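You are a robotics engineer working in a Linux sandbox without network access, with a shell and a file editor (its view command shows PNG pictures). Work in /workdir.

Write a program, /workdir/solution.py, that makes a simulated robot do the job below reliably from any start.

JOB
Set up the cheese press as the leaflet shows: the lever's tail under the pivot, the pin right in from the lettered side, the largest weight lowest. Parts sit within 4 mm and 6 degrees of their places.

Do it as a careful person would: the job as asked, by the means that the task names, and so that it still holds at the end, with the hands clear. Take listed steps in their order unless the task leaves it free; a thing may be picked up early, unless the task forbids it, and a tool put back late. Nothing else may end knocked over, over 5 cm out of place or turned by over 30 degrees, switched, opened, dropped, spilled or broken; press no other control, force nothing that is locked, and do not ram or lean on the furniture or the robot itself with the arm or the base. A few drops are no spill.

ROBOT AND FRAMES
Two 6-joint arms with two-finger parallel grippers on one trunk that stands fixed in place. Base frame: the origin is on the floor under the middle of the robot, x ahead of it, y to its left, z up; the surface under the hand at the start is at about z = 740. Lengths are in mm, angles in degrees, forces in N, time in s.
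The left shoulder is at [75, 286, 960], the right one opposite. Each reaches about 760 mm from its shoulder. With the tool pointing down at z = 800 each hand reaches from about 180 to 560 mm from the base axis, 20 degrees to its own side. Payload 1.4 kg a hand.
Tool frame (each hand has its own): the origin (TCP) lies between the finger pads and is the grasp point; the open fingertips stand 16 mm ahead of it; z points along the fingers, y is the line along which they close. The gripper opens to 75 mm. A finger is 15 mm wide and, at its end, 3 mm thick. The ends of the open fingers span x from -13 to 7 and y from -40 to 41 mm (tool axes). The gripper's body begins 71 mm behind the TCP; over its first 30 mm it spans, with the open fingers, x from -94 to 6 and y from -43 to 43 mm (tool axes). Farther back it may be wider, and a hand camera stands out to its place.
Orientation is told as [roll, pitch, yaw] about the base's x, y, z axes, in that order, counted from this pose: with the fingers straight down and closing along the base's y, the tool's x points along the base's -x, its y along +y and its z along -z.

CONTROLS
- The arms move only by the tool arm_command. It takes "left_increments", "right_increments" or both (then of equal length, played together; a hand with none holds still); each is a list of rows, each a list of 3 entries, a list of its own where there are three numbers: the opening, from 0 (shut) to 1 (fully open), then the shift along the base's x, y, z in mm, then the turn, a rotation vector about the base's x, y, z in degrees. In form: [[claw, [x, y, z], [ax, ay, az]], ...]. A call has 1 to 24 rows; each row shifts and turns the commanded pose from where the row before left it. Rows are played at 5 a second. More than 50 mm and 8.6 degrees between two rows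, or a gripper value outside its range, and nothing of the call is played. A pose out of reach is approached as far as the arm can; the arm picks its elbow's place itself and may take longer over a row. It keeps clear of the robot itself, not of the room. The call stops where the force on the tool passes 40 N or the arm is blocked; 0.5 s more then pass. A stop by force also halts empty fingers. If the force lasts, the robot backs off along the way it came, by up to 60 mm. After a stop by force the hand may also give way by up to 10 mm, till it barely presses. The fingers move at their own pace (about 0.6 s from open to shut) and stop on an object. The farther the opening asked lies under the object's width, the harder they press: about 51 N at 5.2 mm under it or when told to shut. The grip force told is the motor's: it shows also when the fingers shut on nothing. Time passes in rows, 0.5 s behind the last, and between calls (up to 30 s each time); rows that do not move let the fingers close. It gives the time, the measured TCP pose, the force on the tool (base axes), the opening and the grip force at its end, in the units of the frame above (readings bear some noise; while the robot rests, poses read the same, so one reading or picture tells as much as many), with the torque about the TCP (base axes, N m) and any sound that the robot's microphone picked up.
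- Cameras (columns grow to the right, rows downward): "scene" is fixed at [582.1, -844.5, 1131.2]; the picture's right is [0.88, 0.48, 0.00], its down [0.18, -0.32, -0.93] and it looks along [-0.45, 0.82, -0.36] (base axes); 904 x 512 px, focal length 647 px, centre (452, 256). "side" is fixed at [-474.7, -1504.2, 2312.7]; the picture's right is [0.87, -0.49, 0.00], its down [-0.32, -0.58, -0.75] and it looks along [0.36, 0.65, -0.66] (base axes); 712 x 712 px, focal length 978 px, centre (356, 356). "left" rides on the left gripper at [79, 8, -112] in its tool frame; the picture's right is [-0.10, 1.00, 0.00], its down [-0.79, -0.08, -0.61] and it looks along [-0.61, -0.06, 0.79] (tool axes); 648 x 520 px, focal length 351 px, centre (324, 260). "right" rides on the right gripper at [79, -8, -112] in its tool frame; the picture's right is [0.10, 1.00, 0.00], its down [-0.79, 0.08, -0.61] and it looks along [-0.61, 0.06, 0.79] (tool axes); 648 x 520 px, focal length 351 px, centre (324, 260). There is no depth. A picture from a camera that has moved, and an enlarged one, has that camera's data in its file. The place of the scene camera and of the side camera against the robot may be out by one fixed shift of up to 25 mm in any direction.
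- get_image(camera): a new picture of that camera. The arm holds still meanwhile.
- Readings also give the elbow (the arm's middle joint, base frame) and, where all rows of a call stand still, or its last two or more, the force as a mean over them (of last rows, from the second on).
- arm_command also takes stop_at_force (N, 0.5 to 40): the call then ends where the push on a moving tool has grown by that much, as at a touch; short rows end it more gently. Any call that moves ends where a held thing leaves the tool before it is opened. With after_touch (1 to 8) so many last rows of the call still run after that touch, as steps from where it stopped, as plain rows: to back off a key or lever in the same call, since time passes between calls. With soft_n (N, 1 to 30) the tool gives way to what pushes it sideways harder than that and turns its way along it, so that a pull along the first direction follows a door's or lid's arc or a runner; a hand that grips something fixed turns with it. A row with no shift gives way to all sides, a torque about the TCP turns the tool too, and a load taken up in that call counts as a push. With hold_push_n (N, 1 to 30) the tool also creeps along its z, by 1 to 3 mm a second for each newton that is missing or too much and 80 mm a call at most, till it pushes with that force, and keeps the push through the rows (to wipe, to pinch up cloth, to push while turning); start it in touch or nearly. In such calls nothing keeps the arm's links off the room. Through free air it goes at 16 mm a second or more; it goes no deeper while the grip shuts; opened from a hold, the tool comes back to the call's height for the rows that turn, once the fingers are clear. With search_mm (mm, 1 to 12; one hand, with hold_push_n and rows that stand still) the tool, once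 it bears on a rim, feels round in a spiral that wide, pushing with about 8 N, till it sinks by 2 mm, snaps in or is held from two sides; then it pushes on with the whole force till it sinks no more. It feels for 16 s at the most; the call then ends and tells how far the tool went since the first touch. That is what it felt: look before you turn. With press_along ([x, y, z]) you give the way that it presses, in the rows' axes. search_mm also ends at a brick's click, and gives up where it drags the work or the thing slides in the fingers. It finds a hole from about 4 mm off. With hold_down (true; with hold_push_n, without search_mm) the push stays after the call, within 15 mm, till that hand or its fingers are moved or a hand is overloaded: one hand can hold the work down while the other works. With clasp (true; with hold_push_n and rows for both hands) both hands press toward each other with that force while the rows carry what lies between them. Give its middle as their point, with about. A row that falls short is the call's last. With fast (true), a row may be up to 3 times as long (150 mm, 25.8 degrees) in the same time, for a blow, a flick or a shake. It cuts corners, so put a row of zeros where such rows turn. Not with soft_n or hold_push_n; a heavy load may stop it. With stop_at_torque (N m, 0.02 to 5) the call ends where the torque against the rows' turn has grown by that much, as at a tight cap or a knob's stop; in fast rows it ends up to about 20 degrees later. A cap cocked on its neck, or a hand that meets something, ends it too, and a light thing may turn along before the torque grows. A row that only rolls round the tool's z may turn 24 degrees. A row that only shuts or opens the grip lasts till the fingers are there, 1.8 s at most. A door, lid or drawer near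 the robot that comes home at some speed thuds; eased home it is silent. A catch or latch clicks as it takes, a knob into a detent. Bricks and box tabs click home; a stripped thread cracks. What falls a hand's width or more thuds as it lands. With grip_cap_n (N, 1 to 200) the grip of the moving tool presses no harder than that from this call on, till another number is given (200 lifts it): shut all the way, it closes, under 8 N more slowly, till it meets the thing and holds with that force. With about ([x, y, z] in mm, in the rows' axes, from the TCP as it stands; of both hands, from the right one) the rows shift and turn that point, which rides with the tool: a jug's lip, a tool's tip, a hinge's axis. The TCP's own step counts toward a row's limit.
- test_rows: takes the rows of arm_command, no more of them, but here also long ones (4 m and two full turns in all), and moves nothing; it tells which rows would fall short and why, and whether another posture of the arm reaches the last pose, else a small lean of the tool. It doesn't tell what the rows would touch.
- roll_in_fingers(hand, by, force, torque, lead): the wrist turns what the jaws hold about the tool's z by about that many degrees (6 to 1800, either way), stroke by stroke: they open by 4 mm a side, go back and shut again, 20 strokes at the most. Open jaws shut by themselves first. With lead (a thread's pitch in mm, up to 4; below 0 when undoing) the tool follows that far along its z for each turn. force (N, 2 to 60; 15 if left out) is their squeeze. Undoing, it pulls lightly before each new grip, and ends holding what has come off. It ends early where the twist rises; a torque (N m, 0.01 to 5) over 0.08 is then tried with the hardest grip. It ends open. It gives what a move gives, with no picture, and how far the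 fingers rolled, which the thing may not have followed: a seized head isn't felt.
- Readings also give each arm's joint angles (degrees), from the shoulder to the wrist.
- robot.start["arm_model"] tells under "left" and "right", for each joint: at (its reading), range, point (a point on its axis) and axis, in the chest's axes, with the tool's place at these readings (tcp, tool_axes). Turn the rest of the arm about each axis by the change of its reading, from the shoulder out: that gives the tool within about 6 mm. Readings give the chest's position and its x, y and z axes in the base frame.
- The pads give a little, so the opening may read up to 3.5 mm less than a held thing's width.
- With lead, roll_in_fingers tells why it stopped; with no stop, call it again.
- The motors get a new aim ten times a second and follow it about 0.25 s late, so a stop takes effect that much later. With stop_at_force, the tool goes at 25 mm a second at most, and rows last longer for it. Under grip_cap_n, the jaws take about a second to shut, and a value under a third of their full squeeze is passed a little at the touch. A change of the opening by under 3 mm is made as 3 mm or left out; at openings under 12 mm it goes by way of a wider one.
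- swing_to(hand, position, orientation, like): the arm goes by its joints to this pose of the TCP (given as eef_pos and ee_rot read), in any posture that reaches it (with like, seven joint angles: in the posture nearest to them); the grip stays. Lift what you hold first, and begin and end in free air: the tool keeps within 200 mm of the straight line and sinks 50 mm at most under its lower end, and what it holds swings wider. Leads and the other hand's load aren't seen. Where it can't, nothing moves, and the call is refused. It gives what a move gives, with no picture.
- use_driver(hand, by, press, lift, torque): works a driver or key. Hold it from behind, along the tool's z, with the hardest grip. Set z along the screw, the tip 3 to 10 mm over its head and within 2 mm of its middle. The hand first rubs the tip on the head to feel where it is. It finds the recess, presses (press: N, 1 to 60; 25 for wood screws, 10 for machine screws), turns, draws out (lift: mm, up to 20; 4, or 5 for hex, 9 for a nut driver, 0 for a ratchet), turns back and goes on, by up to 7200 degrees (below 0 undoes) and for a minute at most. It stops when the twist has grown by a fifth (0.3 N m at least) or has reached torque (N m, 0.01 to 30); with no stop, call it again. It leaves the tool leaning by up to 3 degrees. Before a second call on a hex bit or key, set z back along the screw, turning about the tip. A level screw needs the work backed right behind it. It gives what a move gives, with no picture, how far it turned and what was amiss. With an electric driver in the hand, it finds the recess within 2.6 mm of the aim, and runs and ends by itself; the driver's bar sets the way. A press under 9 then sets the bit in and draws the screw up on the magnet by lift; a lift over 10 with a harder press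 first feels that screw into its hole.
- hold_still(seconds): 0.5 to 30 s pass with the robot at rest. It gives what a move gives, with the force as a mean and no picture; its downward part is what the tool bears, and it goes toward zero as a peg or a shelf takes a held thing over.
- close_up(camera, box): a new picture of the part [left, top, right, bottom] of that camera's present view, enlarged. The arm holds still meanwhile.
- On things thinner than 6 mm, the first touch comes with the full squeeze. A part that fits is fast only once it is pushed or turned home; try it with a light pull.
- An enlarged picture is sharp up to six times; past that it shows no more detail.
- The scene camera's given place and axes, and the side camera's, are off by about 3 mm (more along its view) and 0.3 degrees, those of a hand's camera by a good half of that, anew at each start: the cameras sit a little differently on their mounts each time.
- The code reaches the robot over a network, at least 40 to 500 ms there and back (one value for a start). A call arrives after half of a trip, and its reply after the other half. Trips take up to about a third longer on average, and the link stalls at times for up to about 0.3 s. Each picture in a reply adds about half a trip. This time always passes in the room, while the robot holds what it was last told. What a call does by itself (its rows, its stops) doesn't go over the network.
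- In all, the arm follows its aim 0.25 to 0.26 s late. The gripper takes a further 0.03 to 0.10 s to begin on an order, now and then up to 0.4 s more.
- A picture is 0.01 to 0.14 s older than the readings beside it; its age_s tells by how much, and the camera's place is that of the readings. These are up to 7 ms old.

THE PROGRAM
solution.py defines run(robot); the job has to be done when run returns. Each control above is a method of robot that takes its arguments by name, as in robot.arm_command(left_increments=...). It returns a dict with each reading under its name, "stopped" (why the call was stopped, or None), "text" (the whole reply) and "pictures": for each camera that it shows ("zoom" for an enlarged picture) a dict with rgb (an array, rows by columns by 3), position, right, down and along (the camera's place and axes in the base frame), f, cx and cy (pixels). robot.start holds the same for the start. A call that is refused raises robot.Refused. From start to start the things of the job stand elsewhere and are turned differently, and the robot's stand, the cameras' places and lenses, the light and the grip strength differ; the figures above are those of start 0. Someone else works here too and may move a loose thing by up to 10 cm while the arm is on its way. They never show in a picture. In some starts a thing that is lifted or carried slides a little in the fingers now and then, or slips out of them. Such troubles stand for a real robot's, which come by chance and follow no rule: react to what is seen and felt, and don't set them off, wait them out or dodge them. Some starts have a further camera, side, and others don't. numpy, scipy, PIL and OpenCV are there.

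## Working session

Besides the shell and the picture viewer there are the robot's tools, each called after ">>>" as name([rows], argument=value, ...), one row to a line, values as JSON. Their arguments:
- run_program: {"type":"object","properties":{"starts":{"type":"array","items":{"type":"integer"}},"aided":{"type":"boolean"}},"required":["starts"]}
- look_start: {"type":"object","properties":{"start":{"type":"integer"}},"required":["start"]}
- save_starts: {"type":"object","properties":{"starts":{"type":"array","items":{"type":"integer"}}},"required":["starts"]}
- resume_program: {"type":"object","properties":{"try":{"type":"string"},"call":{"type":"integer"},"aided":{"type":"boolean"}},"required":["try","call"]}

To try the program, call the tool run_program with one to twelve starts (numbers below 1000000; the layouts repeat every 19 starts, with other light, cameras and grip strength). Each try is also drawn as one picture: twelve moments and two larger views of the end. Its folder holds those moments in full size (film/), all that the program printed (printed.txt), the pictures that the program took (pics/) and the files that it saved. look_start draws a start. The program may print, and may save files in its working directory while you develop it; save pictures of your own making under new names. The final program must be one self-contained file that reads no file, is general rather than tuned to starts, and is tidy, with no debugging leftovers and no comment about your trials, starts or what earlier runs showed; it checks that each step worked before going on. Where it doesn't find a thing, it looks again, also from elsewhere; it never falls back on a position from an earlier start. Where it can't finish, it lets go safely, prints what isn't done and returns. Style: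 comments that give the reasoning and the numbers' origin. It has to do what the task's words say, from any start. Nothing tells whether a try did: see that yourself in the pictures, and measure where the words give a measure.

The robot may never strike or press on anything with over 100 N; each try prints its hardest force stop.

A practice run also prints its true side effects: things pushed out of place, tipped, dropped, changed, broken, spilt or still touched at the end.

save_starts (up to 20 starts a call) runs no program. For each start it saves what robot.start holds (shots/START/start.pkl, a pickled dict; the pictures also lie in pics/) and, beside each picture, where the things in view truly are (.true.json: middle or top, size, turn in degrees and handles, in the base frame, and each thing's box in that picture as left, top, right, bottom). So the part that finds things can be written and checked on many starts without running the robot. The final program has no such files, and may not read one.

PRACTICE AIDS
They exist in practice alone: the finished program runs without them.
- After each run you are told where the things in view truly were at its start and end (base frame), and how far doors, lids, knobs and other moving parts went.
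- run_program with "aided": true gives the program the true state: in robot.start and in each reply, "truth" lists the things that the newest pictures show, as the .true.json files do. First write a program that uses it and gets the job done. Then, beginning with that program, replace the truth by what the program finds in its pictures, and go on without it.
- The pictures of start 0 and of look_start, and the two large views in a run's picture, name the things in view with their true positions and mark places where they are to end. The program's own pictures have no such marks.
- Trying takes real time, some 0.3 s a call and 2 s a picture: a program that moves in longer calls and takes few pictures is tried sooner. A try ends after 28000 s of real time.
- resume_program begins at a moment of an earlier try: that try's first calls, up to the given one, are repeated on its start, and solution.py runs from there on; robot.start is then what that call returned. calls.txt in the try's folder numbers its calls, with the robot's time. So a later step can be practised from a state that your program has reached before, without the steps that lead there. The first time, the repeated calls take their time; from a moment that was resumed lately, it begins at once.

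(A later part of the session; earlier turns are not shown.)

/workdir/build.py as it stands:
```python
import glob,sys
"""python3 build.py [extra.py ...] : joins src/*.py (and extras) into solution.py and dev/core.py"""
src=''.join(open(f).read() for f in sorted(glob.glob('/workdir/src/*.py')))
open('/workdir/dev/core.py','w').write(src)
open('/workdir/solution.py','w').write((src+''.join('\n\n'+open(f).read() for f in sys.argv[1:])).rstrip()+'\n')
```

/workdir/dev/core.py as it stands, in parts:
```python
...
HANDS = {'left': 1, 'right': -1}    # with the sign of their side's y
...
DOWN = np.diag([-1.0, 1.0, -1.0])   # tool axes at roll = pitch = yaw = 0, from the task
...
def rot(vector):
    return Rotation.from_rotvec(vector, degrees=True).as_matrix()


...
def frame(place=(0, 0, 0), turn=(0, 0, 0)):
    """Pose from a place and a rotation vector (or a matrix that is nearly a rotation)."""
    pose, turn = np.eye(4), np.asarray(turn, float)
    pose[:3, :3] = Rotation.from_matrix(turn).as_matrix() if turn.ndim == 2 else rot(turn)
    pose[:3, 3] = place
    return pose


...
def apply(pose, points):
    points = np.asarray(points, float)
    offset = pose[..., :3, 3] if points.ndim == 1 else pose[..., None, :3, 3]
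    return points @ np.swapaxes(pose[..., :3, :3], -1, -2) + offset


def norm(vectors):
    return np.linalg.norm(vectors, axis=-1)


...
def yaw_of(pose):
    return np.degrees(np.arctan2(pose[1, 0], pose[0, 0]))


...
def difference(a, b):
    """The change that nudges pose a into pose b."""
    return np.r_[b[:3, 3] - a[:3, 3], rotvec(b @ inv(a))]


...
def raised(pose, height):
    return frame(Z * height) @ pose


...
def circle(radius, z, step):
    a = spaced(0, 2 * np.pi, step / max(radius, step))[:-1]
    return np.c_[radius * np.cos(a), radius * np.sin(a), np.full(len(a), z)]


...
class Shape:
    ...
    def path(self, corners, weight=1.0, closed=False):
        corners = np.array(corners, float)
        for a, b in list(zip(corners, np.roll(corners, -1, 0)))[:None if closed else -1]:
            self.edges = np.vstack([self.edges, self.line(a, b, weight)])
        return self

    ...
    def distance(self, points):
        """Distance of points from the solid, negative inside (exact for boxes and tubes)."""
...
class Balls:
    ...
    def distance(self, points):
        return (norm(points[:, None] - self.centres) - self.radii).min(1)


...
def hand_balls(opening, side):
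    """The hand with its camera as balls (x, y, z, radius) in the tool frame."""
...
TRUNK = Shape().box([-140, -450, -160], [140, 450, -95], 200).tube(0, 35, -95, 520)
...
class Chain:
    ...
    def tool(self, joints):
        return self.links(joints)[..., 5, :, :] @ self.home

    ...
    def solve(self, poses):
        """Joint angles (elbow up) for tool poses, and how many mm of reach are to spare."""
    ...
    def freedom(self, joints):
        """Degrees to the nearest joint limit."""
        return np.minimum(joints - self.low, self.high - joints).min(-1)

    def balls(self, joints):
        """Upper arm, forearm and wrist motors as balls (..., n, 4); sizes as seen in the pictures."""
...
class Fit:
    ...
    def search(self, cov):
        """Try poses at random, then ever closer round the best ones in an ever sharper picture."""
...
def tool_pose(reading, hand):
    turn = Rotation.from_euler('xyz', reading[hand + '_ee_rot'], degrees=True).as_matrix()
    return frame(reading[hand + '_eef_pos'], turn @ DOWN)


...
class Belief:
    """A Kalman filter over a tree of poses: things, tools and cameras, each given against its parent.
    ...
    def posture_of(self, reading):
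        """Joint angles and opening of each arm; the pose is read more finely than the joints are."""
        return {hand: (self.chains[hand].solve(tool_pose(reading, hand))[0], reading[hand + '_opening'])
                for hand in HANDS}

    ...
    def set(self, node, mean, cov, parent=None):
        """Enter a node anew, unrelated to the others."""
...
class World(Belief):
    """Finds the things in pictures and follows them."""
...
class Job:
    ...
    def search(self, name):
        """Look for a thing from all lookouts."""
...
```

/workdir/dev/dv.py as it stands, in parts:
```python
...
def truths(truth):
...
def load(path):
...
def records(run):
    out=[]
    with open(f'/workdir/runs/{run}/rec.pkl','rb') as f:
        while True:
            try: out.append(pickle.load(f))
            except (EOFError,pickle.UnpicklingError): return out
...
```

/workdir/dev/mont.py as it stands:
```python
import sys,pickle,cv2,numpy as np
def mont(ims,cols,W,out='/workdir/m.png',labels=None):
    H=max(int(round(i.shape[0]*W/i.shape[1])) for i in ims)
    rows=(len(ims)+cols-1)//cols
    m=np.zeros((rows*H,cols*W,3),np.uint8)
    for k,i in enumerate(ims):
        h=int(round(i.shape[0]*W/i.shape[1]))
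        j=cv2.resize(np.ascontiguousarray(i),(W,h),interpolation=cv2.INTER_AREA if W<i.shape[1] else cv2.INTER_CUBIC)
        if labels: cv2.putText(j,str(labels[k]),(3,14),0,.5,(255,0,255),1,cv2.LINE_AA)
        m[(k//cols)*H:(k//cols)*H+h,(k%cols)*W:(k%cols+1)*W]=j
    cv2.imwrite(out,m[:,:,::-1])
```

```bash
cd /workdir && cat > dev/t40.py <<'E'
from dv import *
np.set_printoptions(suppress=True,precision=2,linewidth=200)
for n in sys.argv[2:]:
    data,q0=pickle.load(open(f'/workdir/runs/{sys.argv[1]}_start{n}/data.pkl','rb'))
    w=World(pickle.load(open(f'/workdir/shots/{n}/start.pkl','rb'))); c=w.chains['right']
    print(n,'q0',q0,len(data),np.mean([d[4] for d in data],0))
    tags=[]
    for d in data:
        if d[0] not in tags: tags.append(d[0])
    for tag in tags:
        D=[d for d in data if d[0]==tag]
        e=np.array([difference(c.tool(d[1]),d[2]) for d in D])
        eq=np.array([c.solve(d[2])[0]-d[1] for d in D])
        er=np.array([d[3]-d[1] for d in D])
        print('%-12s'%tag,'mean',e.mean(0),'sd',e.std(0),' q sd',eq.std(0),' read mean',er.mean(0))
E
cd dev && OMP_NUM_THREADS=1 python3 t40.py 012 5 9 2
```

```text
5 q0 [43.89 35.97 84.97 28.18 91.85  2.69] 57 [1. 0. 1.]
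hook slow    mean [-1.99 -6.59  0.74 -1.76  1.29  1.08] sd [0.17 0.52 1.27 0.12 0.2  0.08]  q sd [0.05 0.1  0.36 0.49 0.09 0.1 ]  read mean [-0.09 -0.44 -0.01  0.92  0.27  0.72]
wait         mean [-2.1  -6.25 -0.65 -1.71  1.17  1.14] sd [0.14 0.2  1.18 0.03 0.18 0.08]  q sd [0.03 0.14 0.37 0.41 0.09 0.09]  read mean [-0.03 -0.45  0.32  0.46  0.3   0.68]
hook fast    mean [-1.82 -6.07  1.33 -1.78  1.28  1.13] sd [0.5  0.39 1.14 0.12 0.24 0.11]  q sd [0.08 0.13 0.47 0.53 0.17 0.11]  read mean [-0.07 -0.37 -0.26  1.11  0.26  0.69]
hook linear  mean [-2.12 -6.09  0.71 -1.82  1.29  1.12] sd [0.39 0.5  1.45 0.11 0.25 0.13]  q sd [0.07 0.11 0.42 0.6  0.14 0.12]  read mean [-0.05 -0.34 -0.17  1.02  0.26  0.7 ]
shake2       mean [-0.41 -5.7  -1.   -1.58  1.22  1.55] sd [0.77 0.77 1.71 0.14 0.22 0.06]  q sd [0.08 0.11 0.48 0.51 0.14 0.07]  read mean [-0.14 -0.13 -0.11  0.46 -0.1   0.26]
shake1       mean [-0.25 -5.26 -1.21 -1.54  1.19  1.57] sd [0.99 1.02 1.6  0.22 0.26 0.13]  q sd [0.08 0.1  0.4  0.48 0.12 0.15]  read mean [-0.09 -0.06 -0.2   0.48 -0.1   0.25]
plain        mean [ 0.49 -5.02 -0.13 -1.31  1.09  1.61] sd [1.31 0.95 2.59 0.33 0.35 0.23]  q sd [0.14 0.22 0.34 0.49 0.31 0.26]  read mean [-0.19 -0.15 -0.22  0.36 -0.24  0.21]
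9 q0 [36.16 36.7  81.74 43.03 88.17 -0.42] 57 [1. 0. 1.]
hook slow    mean [-0.95  0.66  4.05 -0.53 -1.19 -1.6 ] sd [0.89 1.09 0.85 0.2  0.22 0.12]  q sd [0.24 0.13 0.19 0.3  0.31 0.21]  read mean [-0.12 -0.13 -0.44  0.8   0.39  0.51]
wait         mean [-2.05  1.72  3.2  -0.76 -1.35 -1.7 ] sd [0.51 0.36 0.27 0.09 0.14 0.06]  q sd [0.12 0.1  0.11 0.11 0.15 0.04]  read mean [ 0.02 -0.18 -0.11  0.48  0.53  0.54]
hook fast    mean [-0.97  0.42  4.25 -0.61 -1.11 -1.63] sd [0.61 1.07 0.6  0.23 0.16 0.11]  q sd [0.23 0.17 0.28 0.3  0.29 0.21]  read mean [-0.14 -0.08 -0.56  1.    0.4   0.53]
hook linear  mean [-0.71  0.27  4.8  -0.49 -1.17 -1.6 ] sd [0.46 0.69 0.87 0.11 0.14 0.11]  q sd [0.15 0.1  0.22 0.26 0.2  0.17]  read mean [-0.15 -0.19 -0.5   0.94  0.4   0.53]
shake2       mean [-0.21  0.34  1.35 -0.29 -0.97 -1.28] sd [1.01 0.96 1.17 0.21 0.21 0.1 ]  q sd [0.19 0.07 0.24 0.2  0.27 0.17]  read mean [-0.23  0.11 -0.3   0.43 -0.03  0.15]
shake1       mean [-0.16  0.31  1.17 -0.26 -0.93 -1.13] sd [0.37 1.47 0.71 0.11 0.16 0.15]  q sd [0.19 0.13 0.23 0.18 0.21 0.22]  read mean [-0.26  0.13 -0.28  0.39 -0.11  0.02]
plain        mean [-0.15  0.46  1.28 -0.24 -0.92 -1.11] sd [1.06 1.45 1.78 0.42 0.21 0.2 ]  q sd [0.2  0.31 0.27 0.37 0.33 0.25]  read mean [-0.25  0.13 -0.33  0.42 -0.04  0.08]
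2 q0 [32.24 36.68 86.44 21.25 91.72  0.58] 57 [1. 0. 1.]
hook slow    mean [-2.28 -7.57 -1.69 -0.64  1.8   0.07] sd [0.39 1.15 0.65 0.1  0.15 0.16]  q sd [0.13 0.22 0.4  0.33 0.18 0.23]  read mean [-0.02 -0.41  0.12  0.6   0.54  0.29]
wait         mean [-2.23 -6.27 -1.69 -0.65  1.89 -0.06] sd [0.46 0.17 0.35 0.11 0.03 0.15]  q sd [0.09 0.1  0.1  0.11 0.19 0.15]  read mean [ 0.11 -0.22 -0.23  0.81  0.62  0.52]
hook fast    mean [-2.35 -7.51 -1.55 -0.62  1.83  0.05] sd [0.38 1.28 0.78 0.11 0.16 0.13]  q sd [0.14 0.23 0.28 0.21 0.15 0.21]  read mean [-0.02 -0.41  0.05  0.72  0.55  0.36]
hook linear  mean [-2.53 -7.87 -1.72 -0.57  1.73  0.04] sd [0.48 1.03 0.93 0.1  0.16 0.13]  q sd [0.09 0.18 0.21 0.26 0.14 0.1 ]  read mean [-0.05 -0.54  0.34  0.46  0.55  0.35]
shake2       mean [-0.79 -7.51 -3.65 -0.46  1.67  0.48] sd [0.99 1.04 1.31 0.19 0.21 0.07]  q sd [0.07 0.15 0.24 0.16 0.1  0.16]  read mean [-0.07 -0.2   0.21  0.04  0.23 -0.07]
shake1       mean [-1.85 -8.19 -5.38 -0.57  1.87  0.49] sd [0.82 0.99 0.8  0.11 0.19 0.17]  q sd [0.11 0.2  0.25 0.21 0.16 0.22]  read mean [-0.11 -0.21  0.5  -0.05  0.18 -0.11]
plain        mean [-1.83 -8.22 -5.45 -0.67  1.91  0.58] sd [1.09 1.05 2.49 0.24 0.43 0.24]  q sd [0.16 0.29 0.25 0.35 0.27 0.28]  read mean [-0.11 -0.16  0.37  0.11  0.21 -0.19]
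```

```bash
cd /workdir && cat > dev/t41.py <<'E'
from dv import *
np.set_printoptions(suppress=True,precision=2,linewidth=200)
for n in sys.argv[2:]:
    data,q0=pickle.load(open(f'/workdir/runs/{sys.argv[1]}_start{n}/data.pkl','rb'))
    w=World(pickle.load(open(f'/workdir/shots/{n}/start.pkl','rb'))); c=w.chains['right']
    D=[d for d in data if d[0].startswith('hook') or d[0]=='wait']
    e=np.array([difference(c.tool(d[1]),d[2]) for d in D]); r=np.array([difference(c.tool(d[1]),c.tool(d[3])) for d in D])
    print(n,'vision-aim sd',e.std(0),'read-aim sd',r.std(0),'vision-read sd',(e-r).std(0))
    if n==sys.argv[2]:
        for d,a,b in list(zip(D,e-e.mean(0),r-r.mean(0)))[:18]: print('%-12s'%d[0],a,b,d[3]-d[1])
E
cd dev && OMP_NUM_THREADS=1 python3 t41.py 012 5 9 2
```

```text
5 vision-aim sd [0.38 0.51 1.39 0.12 0.23 0.11] read-aim sd [0.47 0.5  1.31 0.11 0.23 0.12] vision-read sd [0.21 0.28 0.24 0.04 0.05 0.05]
hook slow    [-0.02 -0.1  -1.36  0.12 -0.39  0.09] [-0.16 -0.17 -1.1   0.07 -0.37  0.05] [ 0.   -0.63  0.66  0.11  0.46  0.61]
wait         [-0.13 -0.26 -1.87  0.1  -0.36  0.08] [-0.26 -0.27 -1.5   0.07 -0.37  0.05] [ 0.   -0.63  0.76  0.01  0.46  0.61]
hook fast    [ 0.35  0.56 -0.62  0.11 -0.46  0.09] [ 0.61  0.4  -0.68  0.03 -0.44 -0.  ] [ 0.02 -0.45  0.28  0.3   0.56  0.63]
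hook linear  [-0.42  0.37 -1.34 -0.06 -0.2   0.06] [-0.32  0.28 -1.42 -0.05 -0.21  0.03] [ 0.06 -0.4   0.29  0.46  0.48  0.68]
hook slow    [-0.17  0.37 -2.3   0.07 -0.04  0.08] [-0.53  0.63 -2.11  0.01 -0.07  0.13] [ 0.04 -0.29  0.25  0.45  0.29  0.65]
wait         [-0.28  0.22 -2.58  0.04  0.    0.1 ] [-0.63  0.53 -2.31  0.01 -0.07  0.13] [ 0.04 -0.31  0.32  0.39  0.29  0.65]
hook fast    [ 0.66  0.92 -0.13 -0.18 -0.31  0.1 ] [ 0.83  0.93 -0.36 -0.19 -0.35  0.05] [ 0.08 -0.19 -0.3   0.84  0.64  0.59]
hook linear  [-0.27  0.22 -0.92  0.1  -0.21  0.32] [-0.09  0.03 -0.83  0.09 -0.21  0.29] [-0.05 -0.53  0.39  0.38  0.2   0.42]
hook slow    [ 0.13  0.29  0.55  0.14  0.01 -0.08] [ 0.28  0.04  0.58  0.16  0.01 -0.09] [-0.12 -0.46 -0.09  0.91  0.17  0.79]
wait         [ 0.07  0.05  0.21  0.08  0.03 -0.08] [ 0.18 -0.16  0.18  0.1   0.09 -0.09] [-0.14 -0.41 -0.12  0.99  0.16  0.78]
hook fast    [-0.64  0.04 -1.26  0.03 -0.07  0.12] [-1.14  0.29 -0.98  0.06 -0.14  0.18] [ 0.06 -0.58  0.48  0.42  0.29  0.62]
hook linear  [ 0.44  0.64 -2.33 -0.05 -0.17 -0.07] [ 0.53  0.62 -1.91 -0.02 -0.19 -0.1 ] [ 0.01 -0.17  0.03  0.5   0.48  0.77]
hook slow    [-0.27 -1.49 -0.64 -0.28  0.24  0.01] [-0.24 -0.53 -1.41 -0.29  0.14 -0.08] [-0.04 -0.17 -0.23  1.19  0.42  0.73]
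hook fast    [-0.49  0.08 -0.14 -0.03  0.12  0.12] [-0.26 -0.02 -0.09 -0.    0.16  0.09] [-0.09 -0.35 -0.2   1.13  0.11  0.65]
hook linear  [ 0.65  0.64 -1.16  0.05 -0.19 -0.09] [ 0.42  0.73 -1.4   0.04 -0.07 -0.03] [-0.02 -0.18 -0.09  0.66  0.32  0.75]
hook slow    [ 0.16 -0.49 -0.63  0.08 -0.17 -0.1 ] [ 0.08 -0.67 -0.6   0.04 -0.12 -0.14] [-0.1  -0.53  0.31  0.57  0.36  0.76]
hook fast    [-0.22 -0.47  0.3   0.11 -0.    0.01] [-0.45 -0.13  0.13  0.1  -0.05  0.07] [-0.06 -0.58  0.21  0.73  0.21  0.67]
hook linear  [-0.18  0.32  0.42 -0.05 -0.16 -0.04] [ 0.01  0.24  0.59 -0.07 -0.12 -0.04] [ 0.01 -0.42 -0.18  1.03  0.44  0.73]
9 vision-aim sd [0.76 1.01 0.88 0.19 0.19 0.11] read-aim sd [0.58 0.78 0.88 0.12 0.19 0.11] vision-read sd [0.28 0.46 0.18 0.12 0.05 0.11]
2 vision-aim sd [0.44 1.18 0.76 0.11 0.16 0.15] read-aim sd [0.42 1.22 0.71 0.1  0.14 0.14] vision-read sd [0.2  0.29 0.14 0.06 0.05 0.07]
```

```bash
cd /workdir && cat > dev/exp2.py <<'E'
import pickle
def run(robot):
    w=Belief(robot.start); hand='right'; c=w.chains[hand]; S={'aim':tool_pose(robot.start,hand)}; data=[]
    def go(tag,qs):
        qs=list(qs)
        while qs:
            rows=[]
            for q in qs[:24]:
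                T=c.tool(q); s=difference(S['aim'],T); S['aim']=T; rows.append([1,s[:3].tolist(),s[3:].tolist()])
            r=robot.arm_command(right_increments=rows); last=qs[:24][-1]; qs=qs[24:]
        data.append((tag,last,w.posture_of(r)[hand][0],r['t'],r['right_joint angles'],r['right_wrist_force']))
        pickle.dump(data,open('data.pkl','wb'))
    def lin(a,b,n): return [a+(b-a)*k/n for k in range(1,n+1)]
    q=w.posture[hand][0]; T0=frame([430,-280,900],rot(-10*Y)@DOWN); q0=c.solve(T0)[0]
    go('go',lin(q,q0,20)+[q0]*3); q=q0
    for k in range(6): go('wait',[q]*5)
    for sg in (1,-1,1):
        for k in range(24):
            q=q+sg*0.1; go('all',[q]*2)
    for j in (1,2,3):
        for sg in (-1,1):
            for k in range(20):
                q=q+sg*0.1*np.eye(6)[j]; go('j%d'%(j+1),[q]*2)
    for sg in (-1,1):
        for k in range(20):
            q=c.solve(raised(c.tool(q),sg))[0]; go('z',[q]*2)
E
python3 build.py dev/exp2.py
```

```text
(no output)
```

>>> run_program(starts=[9,2], aided=true)

```text
start 9: the program ran to its end; ended at 241 s after 239 calls; force stops 0; side effects: none; picture: runs/013_start9/film.png
truly, at the start (base frame, mm): cheese press base middle [430.0, -45.0, 832.0], turned -87.0 degrees; whey pan middle [322.0, 238.0, 759.0], turned -91.0 degrees; draining plate middle [477.0, 236.0, 760.0], turned -91.0 degrees; cheese mold middle [320.0, -310.0, 784.0], turned -90.0 degrees; curd follower middle [435.0, -305.0, 768.0], turned -90.0 degrees; forked plunger middle [528.0, -335.0, 788.0], turned 19.0 degrees; press lever middle [398.0, 352.0, 787.0], turned -1.0 degrees; plunger pin middle [307.0, -417.0, 759.0], turned -90.0 degrees; large iron weight middle [385.0, -417.0, 757.0], turned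 -90.0 degrees; medium iron weight middle [457.0, -404.0, 757.0], turned 77.0 degrees; small iron weight middle [528.0, -413.0, 757.0], turned -94.0 degrees; cheese press parts board middle [398.0, 267.0, 749.0], turned -91.0 degrees; cheese press parts board middle [405.0, -355.0, 752.0], turned -90.0 degrees
truly, at the end (base frame, mm): cheese press base middle [430.0, -45.0, 832.0], turned -87.0 degrees; whey pan middle [322.0, 238.0, 759.0], turned -91.0 degrees; draining plate middle [477.0, 236.0, 760.0], turned -91.0 degrees; cheese mold middle [320.0, -310.0, 784.0], turned -90.0 degrees; curd follower middle [435.0, -305.0, 768.0], turned -90.0 degrees; forked plunger middle [528.0, -335.0, 788.0], turned 19.0 degrees; press lever middle [398.0, 352.0, 787.0], turned -1.0 degrees; plunger pin middle [307.0, -417.0, 759.0], turned -90.0 degrees; large iron weight middle [385.0, -417.0, 757.0], turned -90.0 degrees; medium iron weight middle [457.0, -404.0, 757.0], turned 77.0 degrees; small iron weight middle [528.0, -413.0, 757.0], turned -94.0 degrees; cheese press parts board middle [405.0, -355.0, 752.0], turned -90.0 degrees; cheese press leaflet middle [684.0, -80.0, 873.0], turned -95.0 degrees; cheese press parts board middle [398.0, 267.0, 749.0], turned -91.0 degrees; blue t-shirt middle [585.0, -616.0, 768.0], its own corners (two of the hem, then the upper outer ends) [[522.0, -598.0, 742.0], [551.0, -685.0, 742.0], [581.0, -712.0, 741.0], [541.0, -534.0, 741.0]], the middle of its top edge [685.0, -637.0, 742.0], 20% lying open

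start 2: the program ran to its end; ended at 237 s after 239 calls; force stops 0; side effects: none; picture: runs/013_start2/film.png
truly, at the start (base frame, mm): cheese press base middle [506.0, -51.0, 832.0], turned -88.0 degrees; whey pan middle [419.0, 237.0, 759.0], turned -92.0 degrees; draining plate middle [574.0, 232.0, 760.0], turned -92.0 degrees; cheese mold middle [391.0, -301.0, 784.0], turned 35.0 degrees; curd follower middle [551.0, -282.0, 768.0], turned 108.0 degrees; forked plunger middle [650.0, -343.0, 788.0], turned -26.0 degrees; press lever middle [497.0, 350.0, 787.0], turned -2.0 degrees; plunger pin middle [407.0, -417.0, 759.0], turned -90.0 degrees; large iron weight middle [485.0, -417.0, 757.0], turned -90.0 degrees; medium iron weight middle [555.0, -417.0, 757.0], turned -90.0 degrees; small iron weight middle [644.0, -435.0, 757.0], turned 148.0 degrees; cheese press parts board middle [495.0, 265.0, 749.0], turned -92.0 degrees; cheese press parts board middle [505.0, -355.0, 752.0], turned -90.0 degrees
truly, at the end (base frame, mm): cheese press base middle [506.0, -51.0, 832.0], turned -88.0 degrees; whey pan middle [419.0, 237.0, 759.0], turned -92.0 degrees; draining plate middle [574.0, 232.0, 760.0], turned -92.0 degrees; cheese mold middle [391.0, -301.0, 784.0], turned 35.0 degrees; curd follower middle [551.0, -282.0, 768.0], turned 108.0 degrees; forked plunger middle [650.0, -343.0, 788.0], turned -26.0 degrees; press lever middle [497.0, 350.0, 787.0], turned -2.0 degrees; plunger pin middle [407.0, -417.0, 759.0], turned -90.0 degrees; large iron weight middle [485.0, -417.0, 757.0], turned -90.0 degrees; medium iron weight middle [555.0, -417.0, 757.0], turned -90.0 degrees; small iron weight middle [644.0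, -435.0, 757.0], turned 148.0 degrees; cheese press parts board middle [505.0, -355.0, 752.0], turned -90.0 degrees; cheese press parts board middle [495.0, 265.0, 749.0], turned -92.0 degrees
```

```bash
cd /workdir && cat > dev/t42.py <<'E'
import pickle,sys,numpy as np,cv2
def plot(series,W=1400,H=170):
    ims=[]
    for name,lines in series:
        im=np.full((H,W,3),255,np.uint8); lo=min(l.min() for l in lines); hi=max(l.max() for l in lines)
        for l,col in zip(lines,[(0,0,0),(0,0,255),(255,0,0),(0,160,0)]):
            p=np.c_[np.linspace(5,W-5,len(l)),H-8-(l-lo)/(hi-lo+1e-9)*(H-16)].astype(np.int32)
            cv2.polylines(im,[p],False,col,1,cv2.LINE_AA)
            for u in p: cv2.circle(im,tuple(map(int,u)),1,col,-1)
        cv2.putText(im,'%s %.2f..%.2f'%(name,lo,hi),(8,16),0,.5,(0,0,0)); im[-1]=0; ims.append(im)
    cv2.imwrite('/workdir/m.png',np.vstack(ims))
if __name__=='__main__':
    D=[pickle.load(open(f'/workdir/runs/013_start{n}/data.pkl','rb')) for n in (9,2)]
    a=np.array([d[1] for d in D[0]]); R=[np.array([d[2] for d in x]) for x in D]
    plot([('j%d'%(j+1),[a[:,j]-a[0,j]]+[r[:,j]-a[0,j] for r in R]) for j in range(6)])
    print([(d[0],round(d[3],1)) for d in D[0][:10]])
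E
python3 dev/t42.py
```

```text
[('go', 5.2), ('wait', 6.8), ('wait', 8.3), ('wait', 9.9), ('wait', 11.5), ('wait', 13.0), ('wait', 14.6), ('all', 15.6), ('all', 16.5), ('all', 17.5)]
```

View /workdir/m.png

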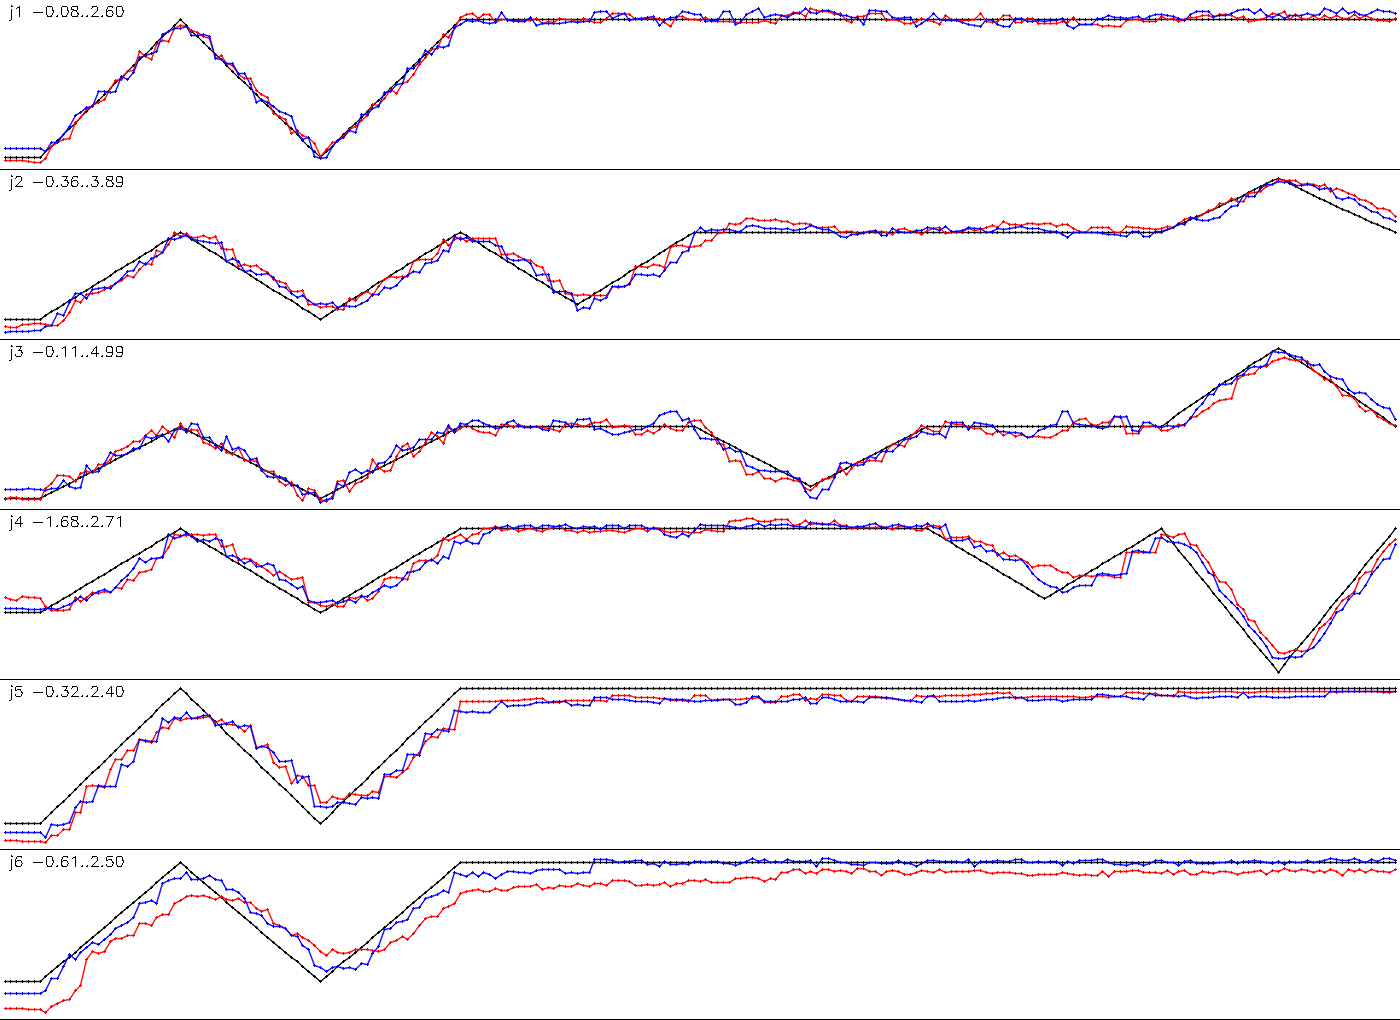

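```bash
cd /workdir/dev && cat > t43.py <<'E'
from dv import *
np.set_printoptions(suppress=True,precision=2,linewidth=200)
for n in (9,2):
    D=pickle.load(open(f'/workdir/runs/013_start{n}/data.pkl','rb'))
    w=World(pickle.load(open(f'/workdir/shots/{n}/start.pkl','rb'))); c=w.chains['right']
    e=np.array([difference(c.tool(d[1]),c.tool(d[2]))[:3] for d in D]); q=np.array([d[2]-d[1] for d in D]); tag=np.array([d[0] for d in D])
    for t in ('all','j2','j3','j4','z'):
        m=tag==t; print(n,t,'step sd',np.diff(e[m],axis=0).std(0),'q step sd',np.diff(q[m],axis=0).std(0))
    print(e[tag=='z'].T.round(1))
E
OMP_NUM_THREADS=1 python3 t43.py
```

```text
9 all step sd [0.81 0.45 0.52] q step sd [0.09 0.14 0.23 0.16 0.13 0.1 ]
9 j2 step sd [0.4  0.35 0.64] q step sd [0.06 0.16 0.12 0.06 0.03 0.04]
9 j3 step sd [0.67 0.29 0.37] q step sd [0.05 0.08 0.16 0.08 0.04 0.05]
9 j4 step sd [0.47 0.34 0.37] q step sd [0.06 0.07 0.15 0.17 0.02 0.03]
9 z step sd [0.39 0.33 0.53] q step sd [0.05 0.07 0.12 0.13 0.01 0.04]
[[ 1.3  1.1 -0.  -0.1 -0.3 -0.4 -0.4 -0.2  0.1  0.3  0.3  0.6 -0.9 -1.1 -0.6 -0.6 -0.5 -0.1 -0.3 -0.1 -0.3 -0.1 -0.1  0.1  0.2  0.6  0.3  0.6  0.2  0.3  1.1  0.8  0.8  0.9  1.1  0.8  0.8  0.5  0.6
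   0.6]
 [ 0.4  0.5 -0.1  0.1  0.2  0.2  0.5  0.5  0.3  0.6  0.6  0.5  0.1  0.3 -0.2 -0.  -0.   0.2  0.7  0.6  0.9  0.1  0.6  0.2  0.1  0.5  0.1  0.5  0.2  0.6  0.2  0.3  0.7  0.3  0.6  0.3  0.1  0.1 -0.1
   0.3]
 [ 0.6  1.4  1.4  1.9  1.5  2.4  2.1  2.   2.1  1.7  2.6  2.5  1.5  1.9  1.3  2.   2.   2.   2.   1.9  0.9  0.1 -0.7 -1.3 -2.2 -1.9 -1.9 -2.5 -2.4 -2.7 -2.3 -2.7 -2.9 -2.2 -2.4 -3.1 -2.4 -2.8 -2.9
  -2.6]]
2 all step sd [0.8  0.44 0.56] q step sd [0.11 0.13 0.21 0.15 0.15 0.11]
2 j2 step sd [0.55 0.4  0.57] q step sd [0.07 0.15 0.14 0.08 0.04 0.06]
2 j3 step sd [0.74 0.48 0.45] q step sd [0.09 0.06 0.15 0.05 0.04 0.05]
2 j4 step sd [0.65 0.29 0.52] q step sd [0.05 0.06 0.18 0.16 0.03 0.04]
2 z step sd [0.45 0.34 0.55] q step sd [0.05 0.08 0.12 0.12 0.03 0.04]
[[ 1.3  1.5  1.4  1.2  0.2 -0.8 -0.8 -1.2 -1.  -1.  -0.6 -0.3 -1.  -0.9 -0.8 -0.4  0.1  0.3 -0.8 -0.6 -0.6 -0.5  0.2  0.3  0.6  0.7 -0.1  0.3  0.1 -0.3 -0.5  0.2  0.2  0.3 -0.3 -0.3 -0.2 -0.4 -0.4
   0.3]
 [ 0.9  0.9  0.6  0.5  1.1  1.3  1.3  1.2  0.7  0.8  0.8  1.1  1.3  1.2  1.5  1.1  1.6  0.9  0.6  1.   0.5  0.9  0.9  0.9  1.2  0.9  1.   1.7  1.2  0.9  1.4  0.9  1.1  0.8  0.6  1.   1.3  1.1  1.1
   0.9]
 [ 0.5  1.3  1.7  2.5  1.6  1.8  2.   1.8  2.4  1.9  1.8  1.8  1.7  0.9  1.2  1.8  1.5  1.3  0.7  1.4  0.4 -0.4 -0.6 -1.5 -1.8 -2.4 -2.7 -2.9 -3.2 -2.4 -2.9 -2.8 -3.  -3.4 -3.6 -3.1 -3.2 -2.9 -3.8
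  -2.6]]
```

```bash
cd /workdir
grep -h -m2 -A1 STOP runs/010_start7/log.txt | cut -c1-700
cat > dev/exp3.py <<'E'
import pickle
def run(robot):
    w=Belief(robot.start); data=[]; rng=np.random.default_rng(int(abs(robot.start['left_eef_pos'][1])*10))
    while len(data)<500:
        hand=['left','right'][len(data)%2]; c=w.chains[hand]; s=HANDS[hand]
        T=frame([rng.uniform(150,340),s*rng.uniform(60,480),rng.uniform(755,1000)],rot(rng.uniform(-150,150)*Z)@rot(-rng.uniform(-30,45)*Y)@DOWN)
        q,spare=c.solve(T)
        if c.freedom(q)<3 or spare<5 or norm(c.tool(q)[:3,3]-T[:3,3])>.1: continue
        q0=w.posture[hand][0]; far=c.solve(frame([400,s*300,980],DOWN))[0]; mid=np.r_[q[0],far[1:4],q[4:]]
        qs=np.vstack([np.linspace(q0,far,3),np.linspace(far,mid,6)[1:],np.linspace(mid,q,8)[1:]]); P=c.tool(qs)
        rows=[[1,d[:3].tolist(),d[3:].tolist()] for d in (difference(a,b) for a,b in zip(P,P[1:]))]
        try: r=robot.test_rows(**{hand+'_increments':rows})
        except robot.Refused as e: r={'text':'REFUSED '+str(e)}
        data.append((hand,qs,r['text'],{k:v for k,v in r.items() if k not in('pictures','truth','text')}))
    pickle.dump(data,open('data.pkl','wb'))
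E
python3 build.py dev/exp3.py
```

```text
 188  88.2 c26 STOP t: 88.2 | left_eef_pos: [208.9, 199.0, 831.0] | left_ee_rot: [-1.0, -2.5, -55.4] | left_wrist_force: [2.7, -2.2, 0.0] | left_torque: [0.01, 0.09, -0.05] | left_opening: 20.9 | left_gripper_force: 0.1 | left_joint angles: [37.0, -2.1, 0.0, 142.6, 37.4, 88.3, -18.3] | left_elbow: [67.9, 293.9, 1223.9] | left hand out of reach, approached as far as the arm can: row 16 (row 16: the arm would meet the robot's body; short by 7.0 mm and 1.0 degrees) | right_eef_pos: [260.5, -430.2, 999.8] | right_ee_rot: [-0.4, -0.3, -0.5] | right_wrist_force: [-1.7, 0.9, -0.4] | right_torque: [0.0, 0.02, 0.02] | right_opening: 75.1 | right_gripp
 188  88.2 c26 FAIL in follow the left arm stopped short: out of reach
```

>>> run_program(starts=[7], aided=true)

```text
start 7: the program ran to its end; ended at 24 s after 500 calls; force stops 0; side effects: none; picture: runs/014_start7/film.png
truly, at the start (base frame, mm): cheese press base middle [357.0, -66.0, 832.0], turned -91.0 degrees; whey pan middle [258.0, 232.0, 759.0], turned -94.0 degrees; draining plate middle [413.0, 221.0, 760.0], turned -94.0 degrees; cheese mold middle [270.0, -310.0, 784.0], turned -90.0 degrees; curd follower middle [408.0, -308.0, 768.0], turned 4.0 degrees; forked plunger middle [487.0, -340.0, 788.0], turned -137.0 degrees; press lever middle [341.0, 341.0, 787.0], turned -4.0 degrees; plunger pin middle [257.0, -417.0, 759.0], turned -90.0 degrees; large iron weight middle [335.0, -417.0, 757.0], turned -90.0 degrees; medium iron weight middle [405.0, -417.0, 757.0], turned -90.0 degrees; small iron weight middle [489.0, -425.0, 757.0], turned 147.0 degrees; cheese press parts board middle [355.0, -355.0, 752.0], turned -90.0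 degrees; cheese press parts board middle [335.0, 256.0, 749.0], turned -94.0 degrees; blue t-shirt middle [535.0, -616.0, 768.0], its own corners (two of the hem, then the upper outer ends) [[472.0, -598.0, 742.0], [501.0, -685.0, 742.0], [531.0, -712.0, 741.0], [491.0, -534.0, 741.0]], the middle of its top edge [635.0, -637.0, 742.0], 20% lying open; cheese press leaflet middle [625.0, -82.0, 873.0], turned -90.0 degrees
truly, at the end (base frame, mm): cheese press base middle [357.0, -66.0, 832.0], turned -91.0 degrees; whey pan middle [258.0, 232.0, 759.0], turned -94.0 degrees; draining plate middle [413.0, 221.0, 760.0], turned -94.0 degrees; cheese mold middle [270.0, -310.0, 784.0], turned -90.0 degrees; curd follower middle [408.0, -308.0, 768.0], turned 4.0 degrees; forked plunger middle [487.0, -340.0, 788.0], turned -137.0 degrees; press lever middle [341.0, 341.0, 787.0], turned -4.0 degrees; plunger pin middle [257.0, -417.0, 759.0], turned -90.0 degrees; large iron weight middle [335.0, -417.0, 757.0], turned -90.0 degrees; medium iron weight middle [405.0, -417.0, 757.0], turned -90.0 degrees; small iron weight middle [489.0, -425.0, 757.0], turned 147.0 degrees; cheese press parts board middle [355.0, -355.0, 752.0], turned -90.0 degrees; cheese press parts board middle [335.0, 256.0, 749.0], turned -94.0 degrees; blue t-shirt middle [535.0, -616.0, 768.0], its own corners (two of the hem, then the upper outer ends) [[472.0, -598.0, 742.0], [501.0, -685.0, 742.0], [531.0, -712.0, 741.0], [491.0, -534.0, 741.0]], the middle of its top edge [635.0, -637.0, 742.0], 20% lying open; cheese press leaflet middle [625.0, -82.0, 873.0], turned -90.0 degrees
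```

```bash
cd /workdir/dev && cat > t44.py <<'E'
from dv import *
import re,collections
np.set_printoptions(suppress=True,precision=0,linewidth=200)
D=pickle.load(open('/workdir/runs/014_start7/data.pkl','rb'))
print(collections.Counter(re.sub(r'[-\d.]+','#',d[2])[:150] for d in D).most_common(6))
bad=[d for d in D if 'body' in d[2]]; print(len(bad)); print(bad[0][2]); print(bad[0][3]); print(D[1][3])
E
OMP_NUM_THREADS=1 python3 t44.py
```

```text
[('every row is in reach', 355), ("right hand would fall short: row # (row #: the arm would meet the robot's body; short by # mm and # degrees; no clear posture reaches the last pose fr", 34), ("left hand would fall short: row # (row #: the arm would meet the robot's body; short by # mm and # degrees; no clear posture reaches the last pose fro", 33), ('right hand would fall short: row #, #, #, #, #, #, #, #, # (row #: the arm would meet the other arm; short by # mm and # degrees; no clear posture rea', 22), ('right hand would fall short: row #, #, #, #, #, #, #, #, # (row #: the arm would meet the other arm; short by # mm and # degrees; another posture of t', 11), ('right hand would fall short: row #, #, #, #, #, #, #, # (row #: the arm would meet the other arm; short by # mm and # degrees; no clear posture reache', 11)]
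81
right hand would fall short: row 14 (row 14: the arm would meet the robot's body; short by 22.0 mm and 1.0 degrees; no clear posture reaches the last pose from here)
{'stopped': None, 'right hand would fall short': "row 14 (row 14: the arm would meet the robot's body; short by 22.0 mm and 1.0 degrees; no clear posture reaches the last pose from here)"}
{'stopped': None, 'every row is in reach': ''}
```

```bash
cd /workdir/dev && cat > t45.py <<'E'
from dv import *
import re,collections
np.set_printoptions(suppress=True,precision=0,linewidth=200)
D=pickle.load(open('/workdir/runs/014_start7/data.pkl','rb'))
w=World(pickle.load(open(f'/workdir/shots/7/start.pkl','rb')))
out=[]
for hand,qs,text,_ in D:
    if 'other arm' in text: continue
    c=w.chains[hand]; q=qs[-1]; T=c.tool(q); hb=hand_balls(75,HANDS[hand]); hb[:,:3]=apply(T,hb[:,:3]); ab=c.balls(q)
    g=TRUNK.distance(hb[:,:3]-w.chest[:3,3])-hb[:,3]; ga=TRUNK.distance(ab[4:,:3]-w.chest[:3,3])-ab[4:,3]
    m=re.search(r'short by ([\d.]+)',text)
    out.append((min(g.min(),ga.min()),g.min(),ga.min(),'body' in text,float(m.group(1)) if m else 0,hand[0],hb[g.argmin(),:3],T[:3,3],q, 'row 14 (' in text))
out.sort(key=lambda o:o[0])
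for lo in range(-40,70,10):
    s=[o for o in out if lo<=o[0]<lo+10]; print(lo,len(s),sum(o[3] for o in s))
for o in [o for o in out if o[3] and o[0]>12][:40]: print('%.0f %.0f'%o[1:3],*o[4:])
print()
for o in [o for o in out if not o[3] and o[0]<0][:10]: print('%.0f %.0f'%o[1:3],*o[4:])
E
OMP_NUM_THREADS=1 python3 t45.py
```

```text
-40 4 4
-30 11 11
-20 7 7
-10 20 16
0 31 22
10 36 12
20 27 4
30 19 0
40 23 0
50 25 0
60 34 0
13 102 9.0 l [171. 158. 854.] [291. 215. 780.] [ 26.   8. 149.   9. 110.  53.] True
15 142 11.0 l [157. 115. 868.] [196. 124. 869.] [ 57.  15. 117.  59.  93. -14.] True
15 59 15.0 r [ 166. -227.  818.] [ 218. -312.  766.] [ 14.   3. 161.  17.  92. -78.] True
16 51 3.0 r [ 147. -262.  888.] [ 206. -339.  863.] [ 16. -23. 154.  51. 102. -82.] True
18 50 15.0 l [169. 247. 794.] [221. 326. 771.] [ 28.  18. 155.  18. 112. -62.] True
18 104 9.0 l [166. 269. 873.] [199. 302. 831.] [ 19.  -0. 146.  45.  97. -36.] True
19 108 12.0 r [ 161. -418.  802.] [ 167. -457.  816.] [-42.   7. 140.  38.  95. -44.] True
20 66 6.0 l [163. 265. 867.] [203. 273. 860.] [ 18. -19. 148.  59. 110. 111.] True
21 107 9.0 l [164. 372. 798.] [182. 409. 782.] [-16.  20. 143.  33. 105. -42.] True
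23 73 8.0 r [ 174. -362.  838.] [ 238. -283.  790.] [-13.  -1. 156.  25.  85.  87.] True
25 74 5.0 r [ 176. -419.  838.] [ 225. -426.  783.] [ -22.    2.  156.   20.   95. -111.] True

-8 84 0 l [118. 453. 853.] [166. 463. 799.] [-70.  13. 139.  35.  85.  41.] False
-2 75 0 r [ 136. -380.  864.] [ 156. -414.  878.] [ -72.  -17.  144.   66.   57. -114.] False
-2 97 0 l [  57.  235. 1012.] [197. 232. 953.] [ 38. -45. 140.  61. 110.  37.] False
-2 71 0 l [ 85. 415. 881.] [210. 431. 795.] [-43.  -6. 157.  12.  80. -30.] False
```

```bash
cd /workdir/dev && ls ../runs | tr '\n' ' ' && cat > t46.py <<'E'
from dv import *
import glob,os
np.set_printoptions(suppress=True,precision=0,linewidth=200)
for d in sorted(glob.glob('/workdir/runs/0*')):
    if not os.path.exists(d+'/rec.pkl') or d.split('/')[-1][:3]<sys.argv[1]: continue
    R=records(d.split('/')[-1]); P=truths(R[0][1]['truth']); last=None; held=set()
    for r in R:
        if r[0]=='call' and 't' in r[3]: last=r[3]
        if r[0]=='pic' and last:
            for n,T in r[4].items():
                if n in P and norm(T[:3,3]-P[n][:3,3])>4:
                    near=min(norm(last[h+'_eef_pos']-T[:3,3]) for h in HANDS)
                    if near>130 and n not in held: print(d[-11:],'pic',r[1],'t',last['t'],n,P[n][:3,3],'->',T[:3,3],'yaw %.0f %.0f'%(yaw_of(P[n]),yaw_of(T)),'near %.0f'%near)
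                    else: held.add(n)
                P[n]=T
E
OMP_NUM_THREADS=1 python3 t46.py 000; cat > t47.py <<'E'
from dv import *
import glob,os
np.set_printoptions(suppress=True,precision=0,linewidth=200)
for d in sorted(glob.glob('/workdir/runs/006*')):
    f=glob.glob(d+'/*.pkl')[0]; L=pickle.load(open(f,'rb')); P=truths(L[0][1]['truth']); k=0
    for e in L:
        if e[0]=='pic':
            k+=1
            for n,T in truths(e[5]['truth']).items():
                if n in P and norm(T[:3,3]-P[n][:3,3])>4: print(d[-11:],k,'t',e[4]['t'],n,P[n][:3,3],'->',T[:3,3],'yaw %.0f %.0f'%(yaw_of(P[n]),yaw_of(T)),e[4]['left_eef_pos'],e[4]['right_eef_pos'])
                P[n]=T
E
OMP_NUM_THREADS=1 python3 t47.py
```

```text
002_start1 003_start4 004_start14 004_start9 005_start9 006_start0 006_start1 006_start10 006_start11 006_start15 006_start17 006_start18 006_start2 006_start3 006_start5 006_start6 006_start8 007_start12 007_start3 008_start3 009_start5 009_start9 010_start14 010_start5 010_start7 010_start9 011_start2 011_start5 011_start9 012_start2 012_start5 012_start9 013_start2 013_start9 014_start7 
```

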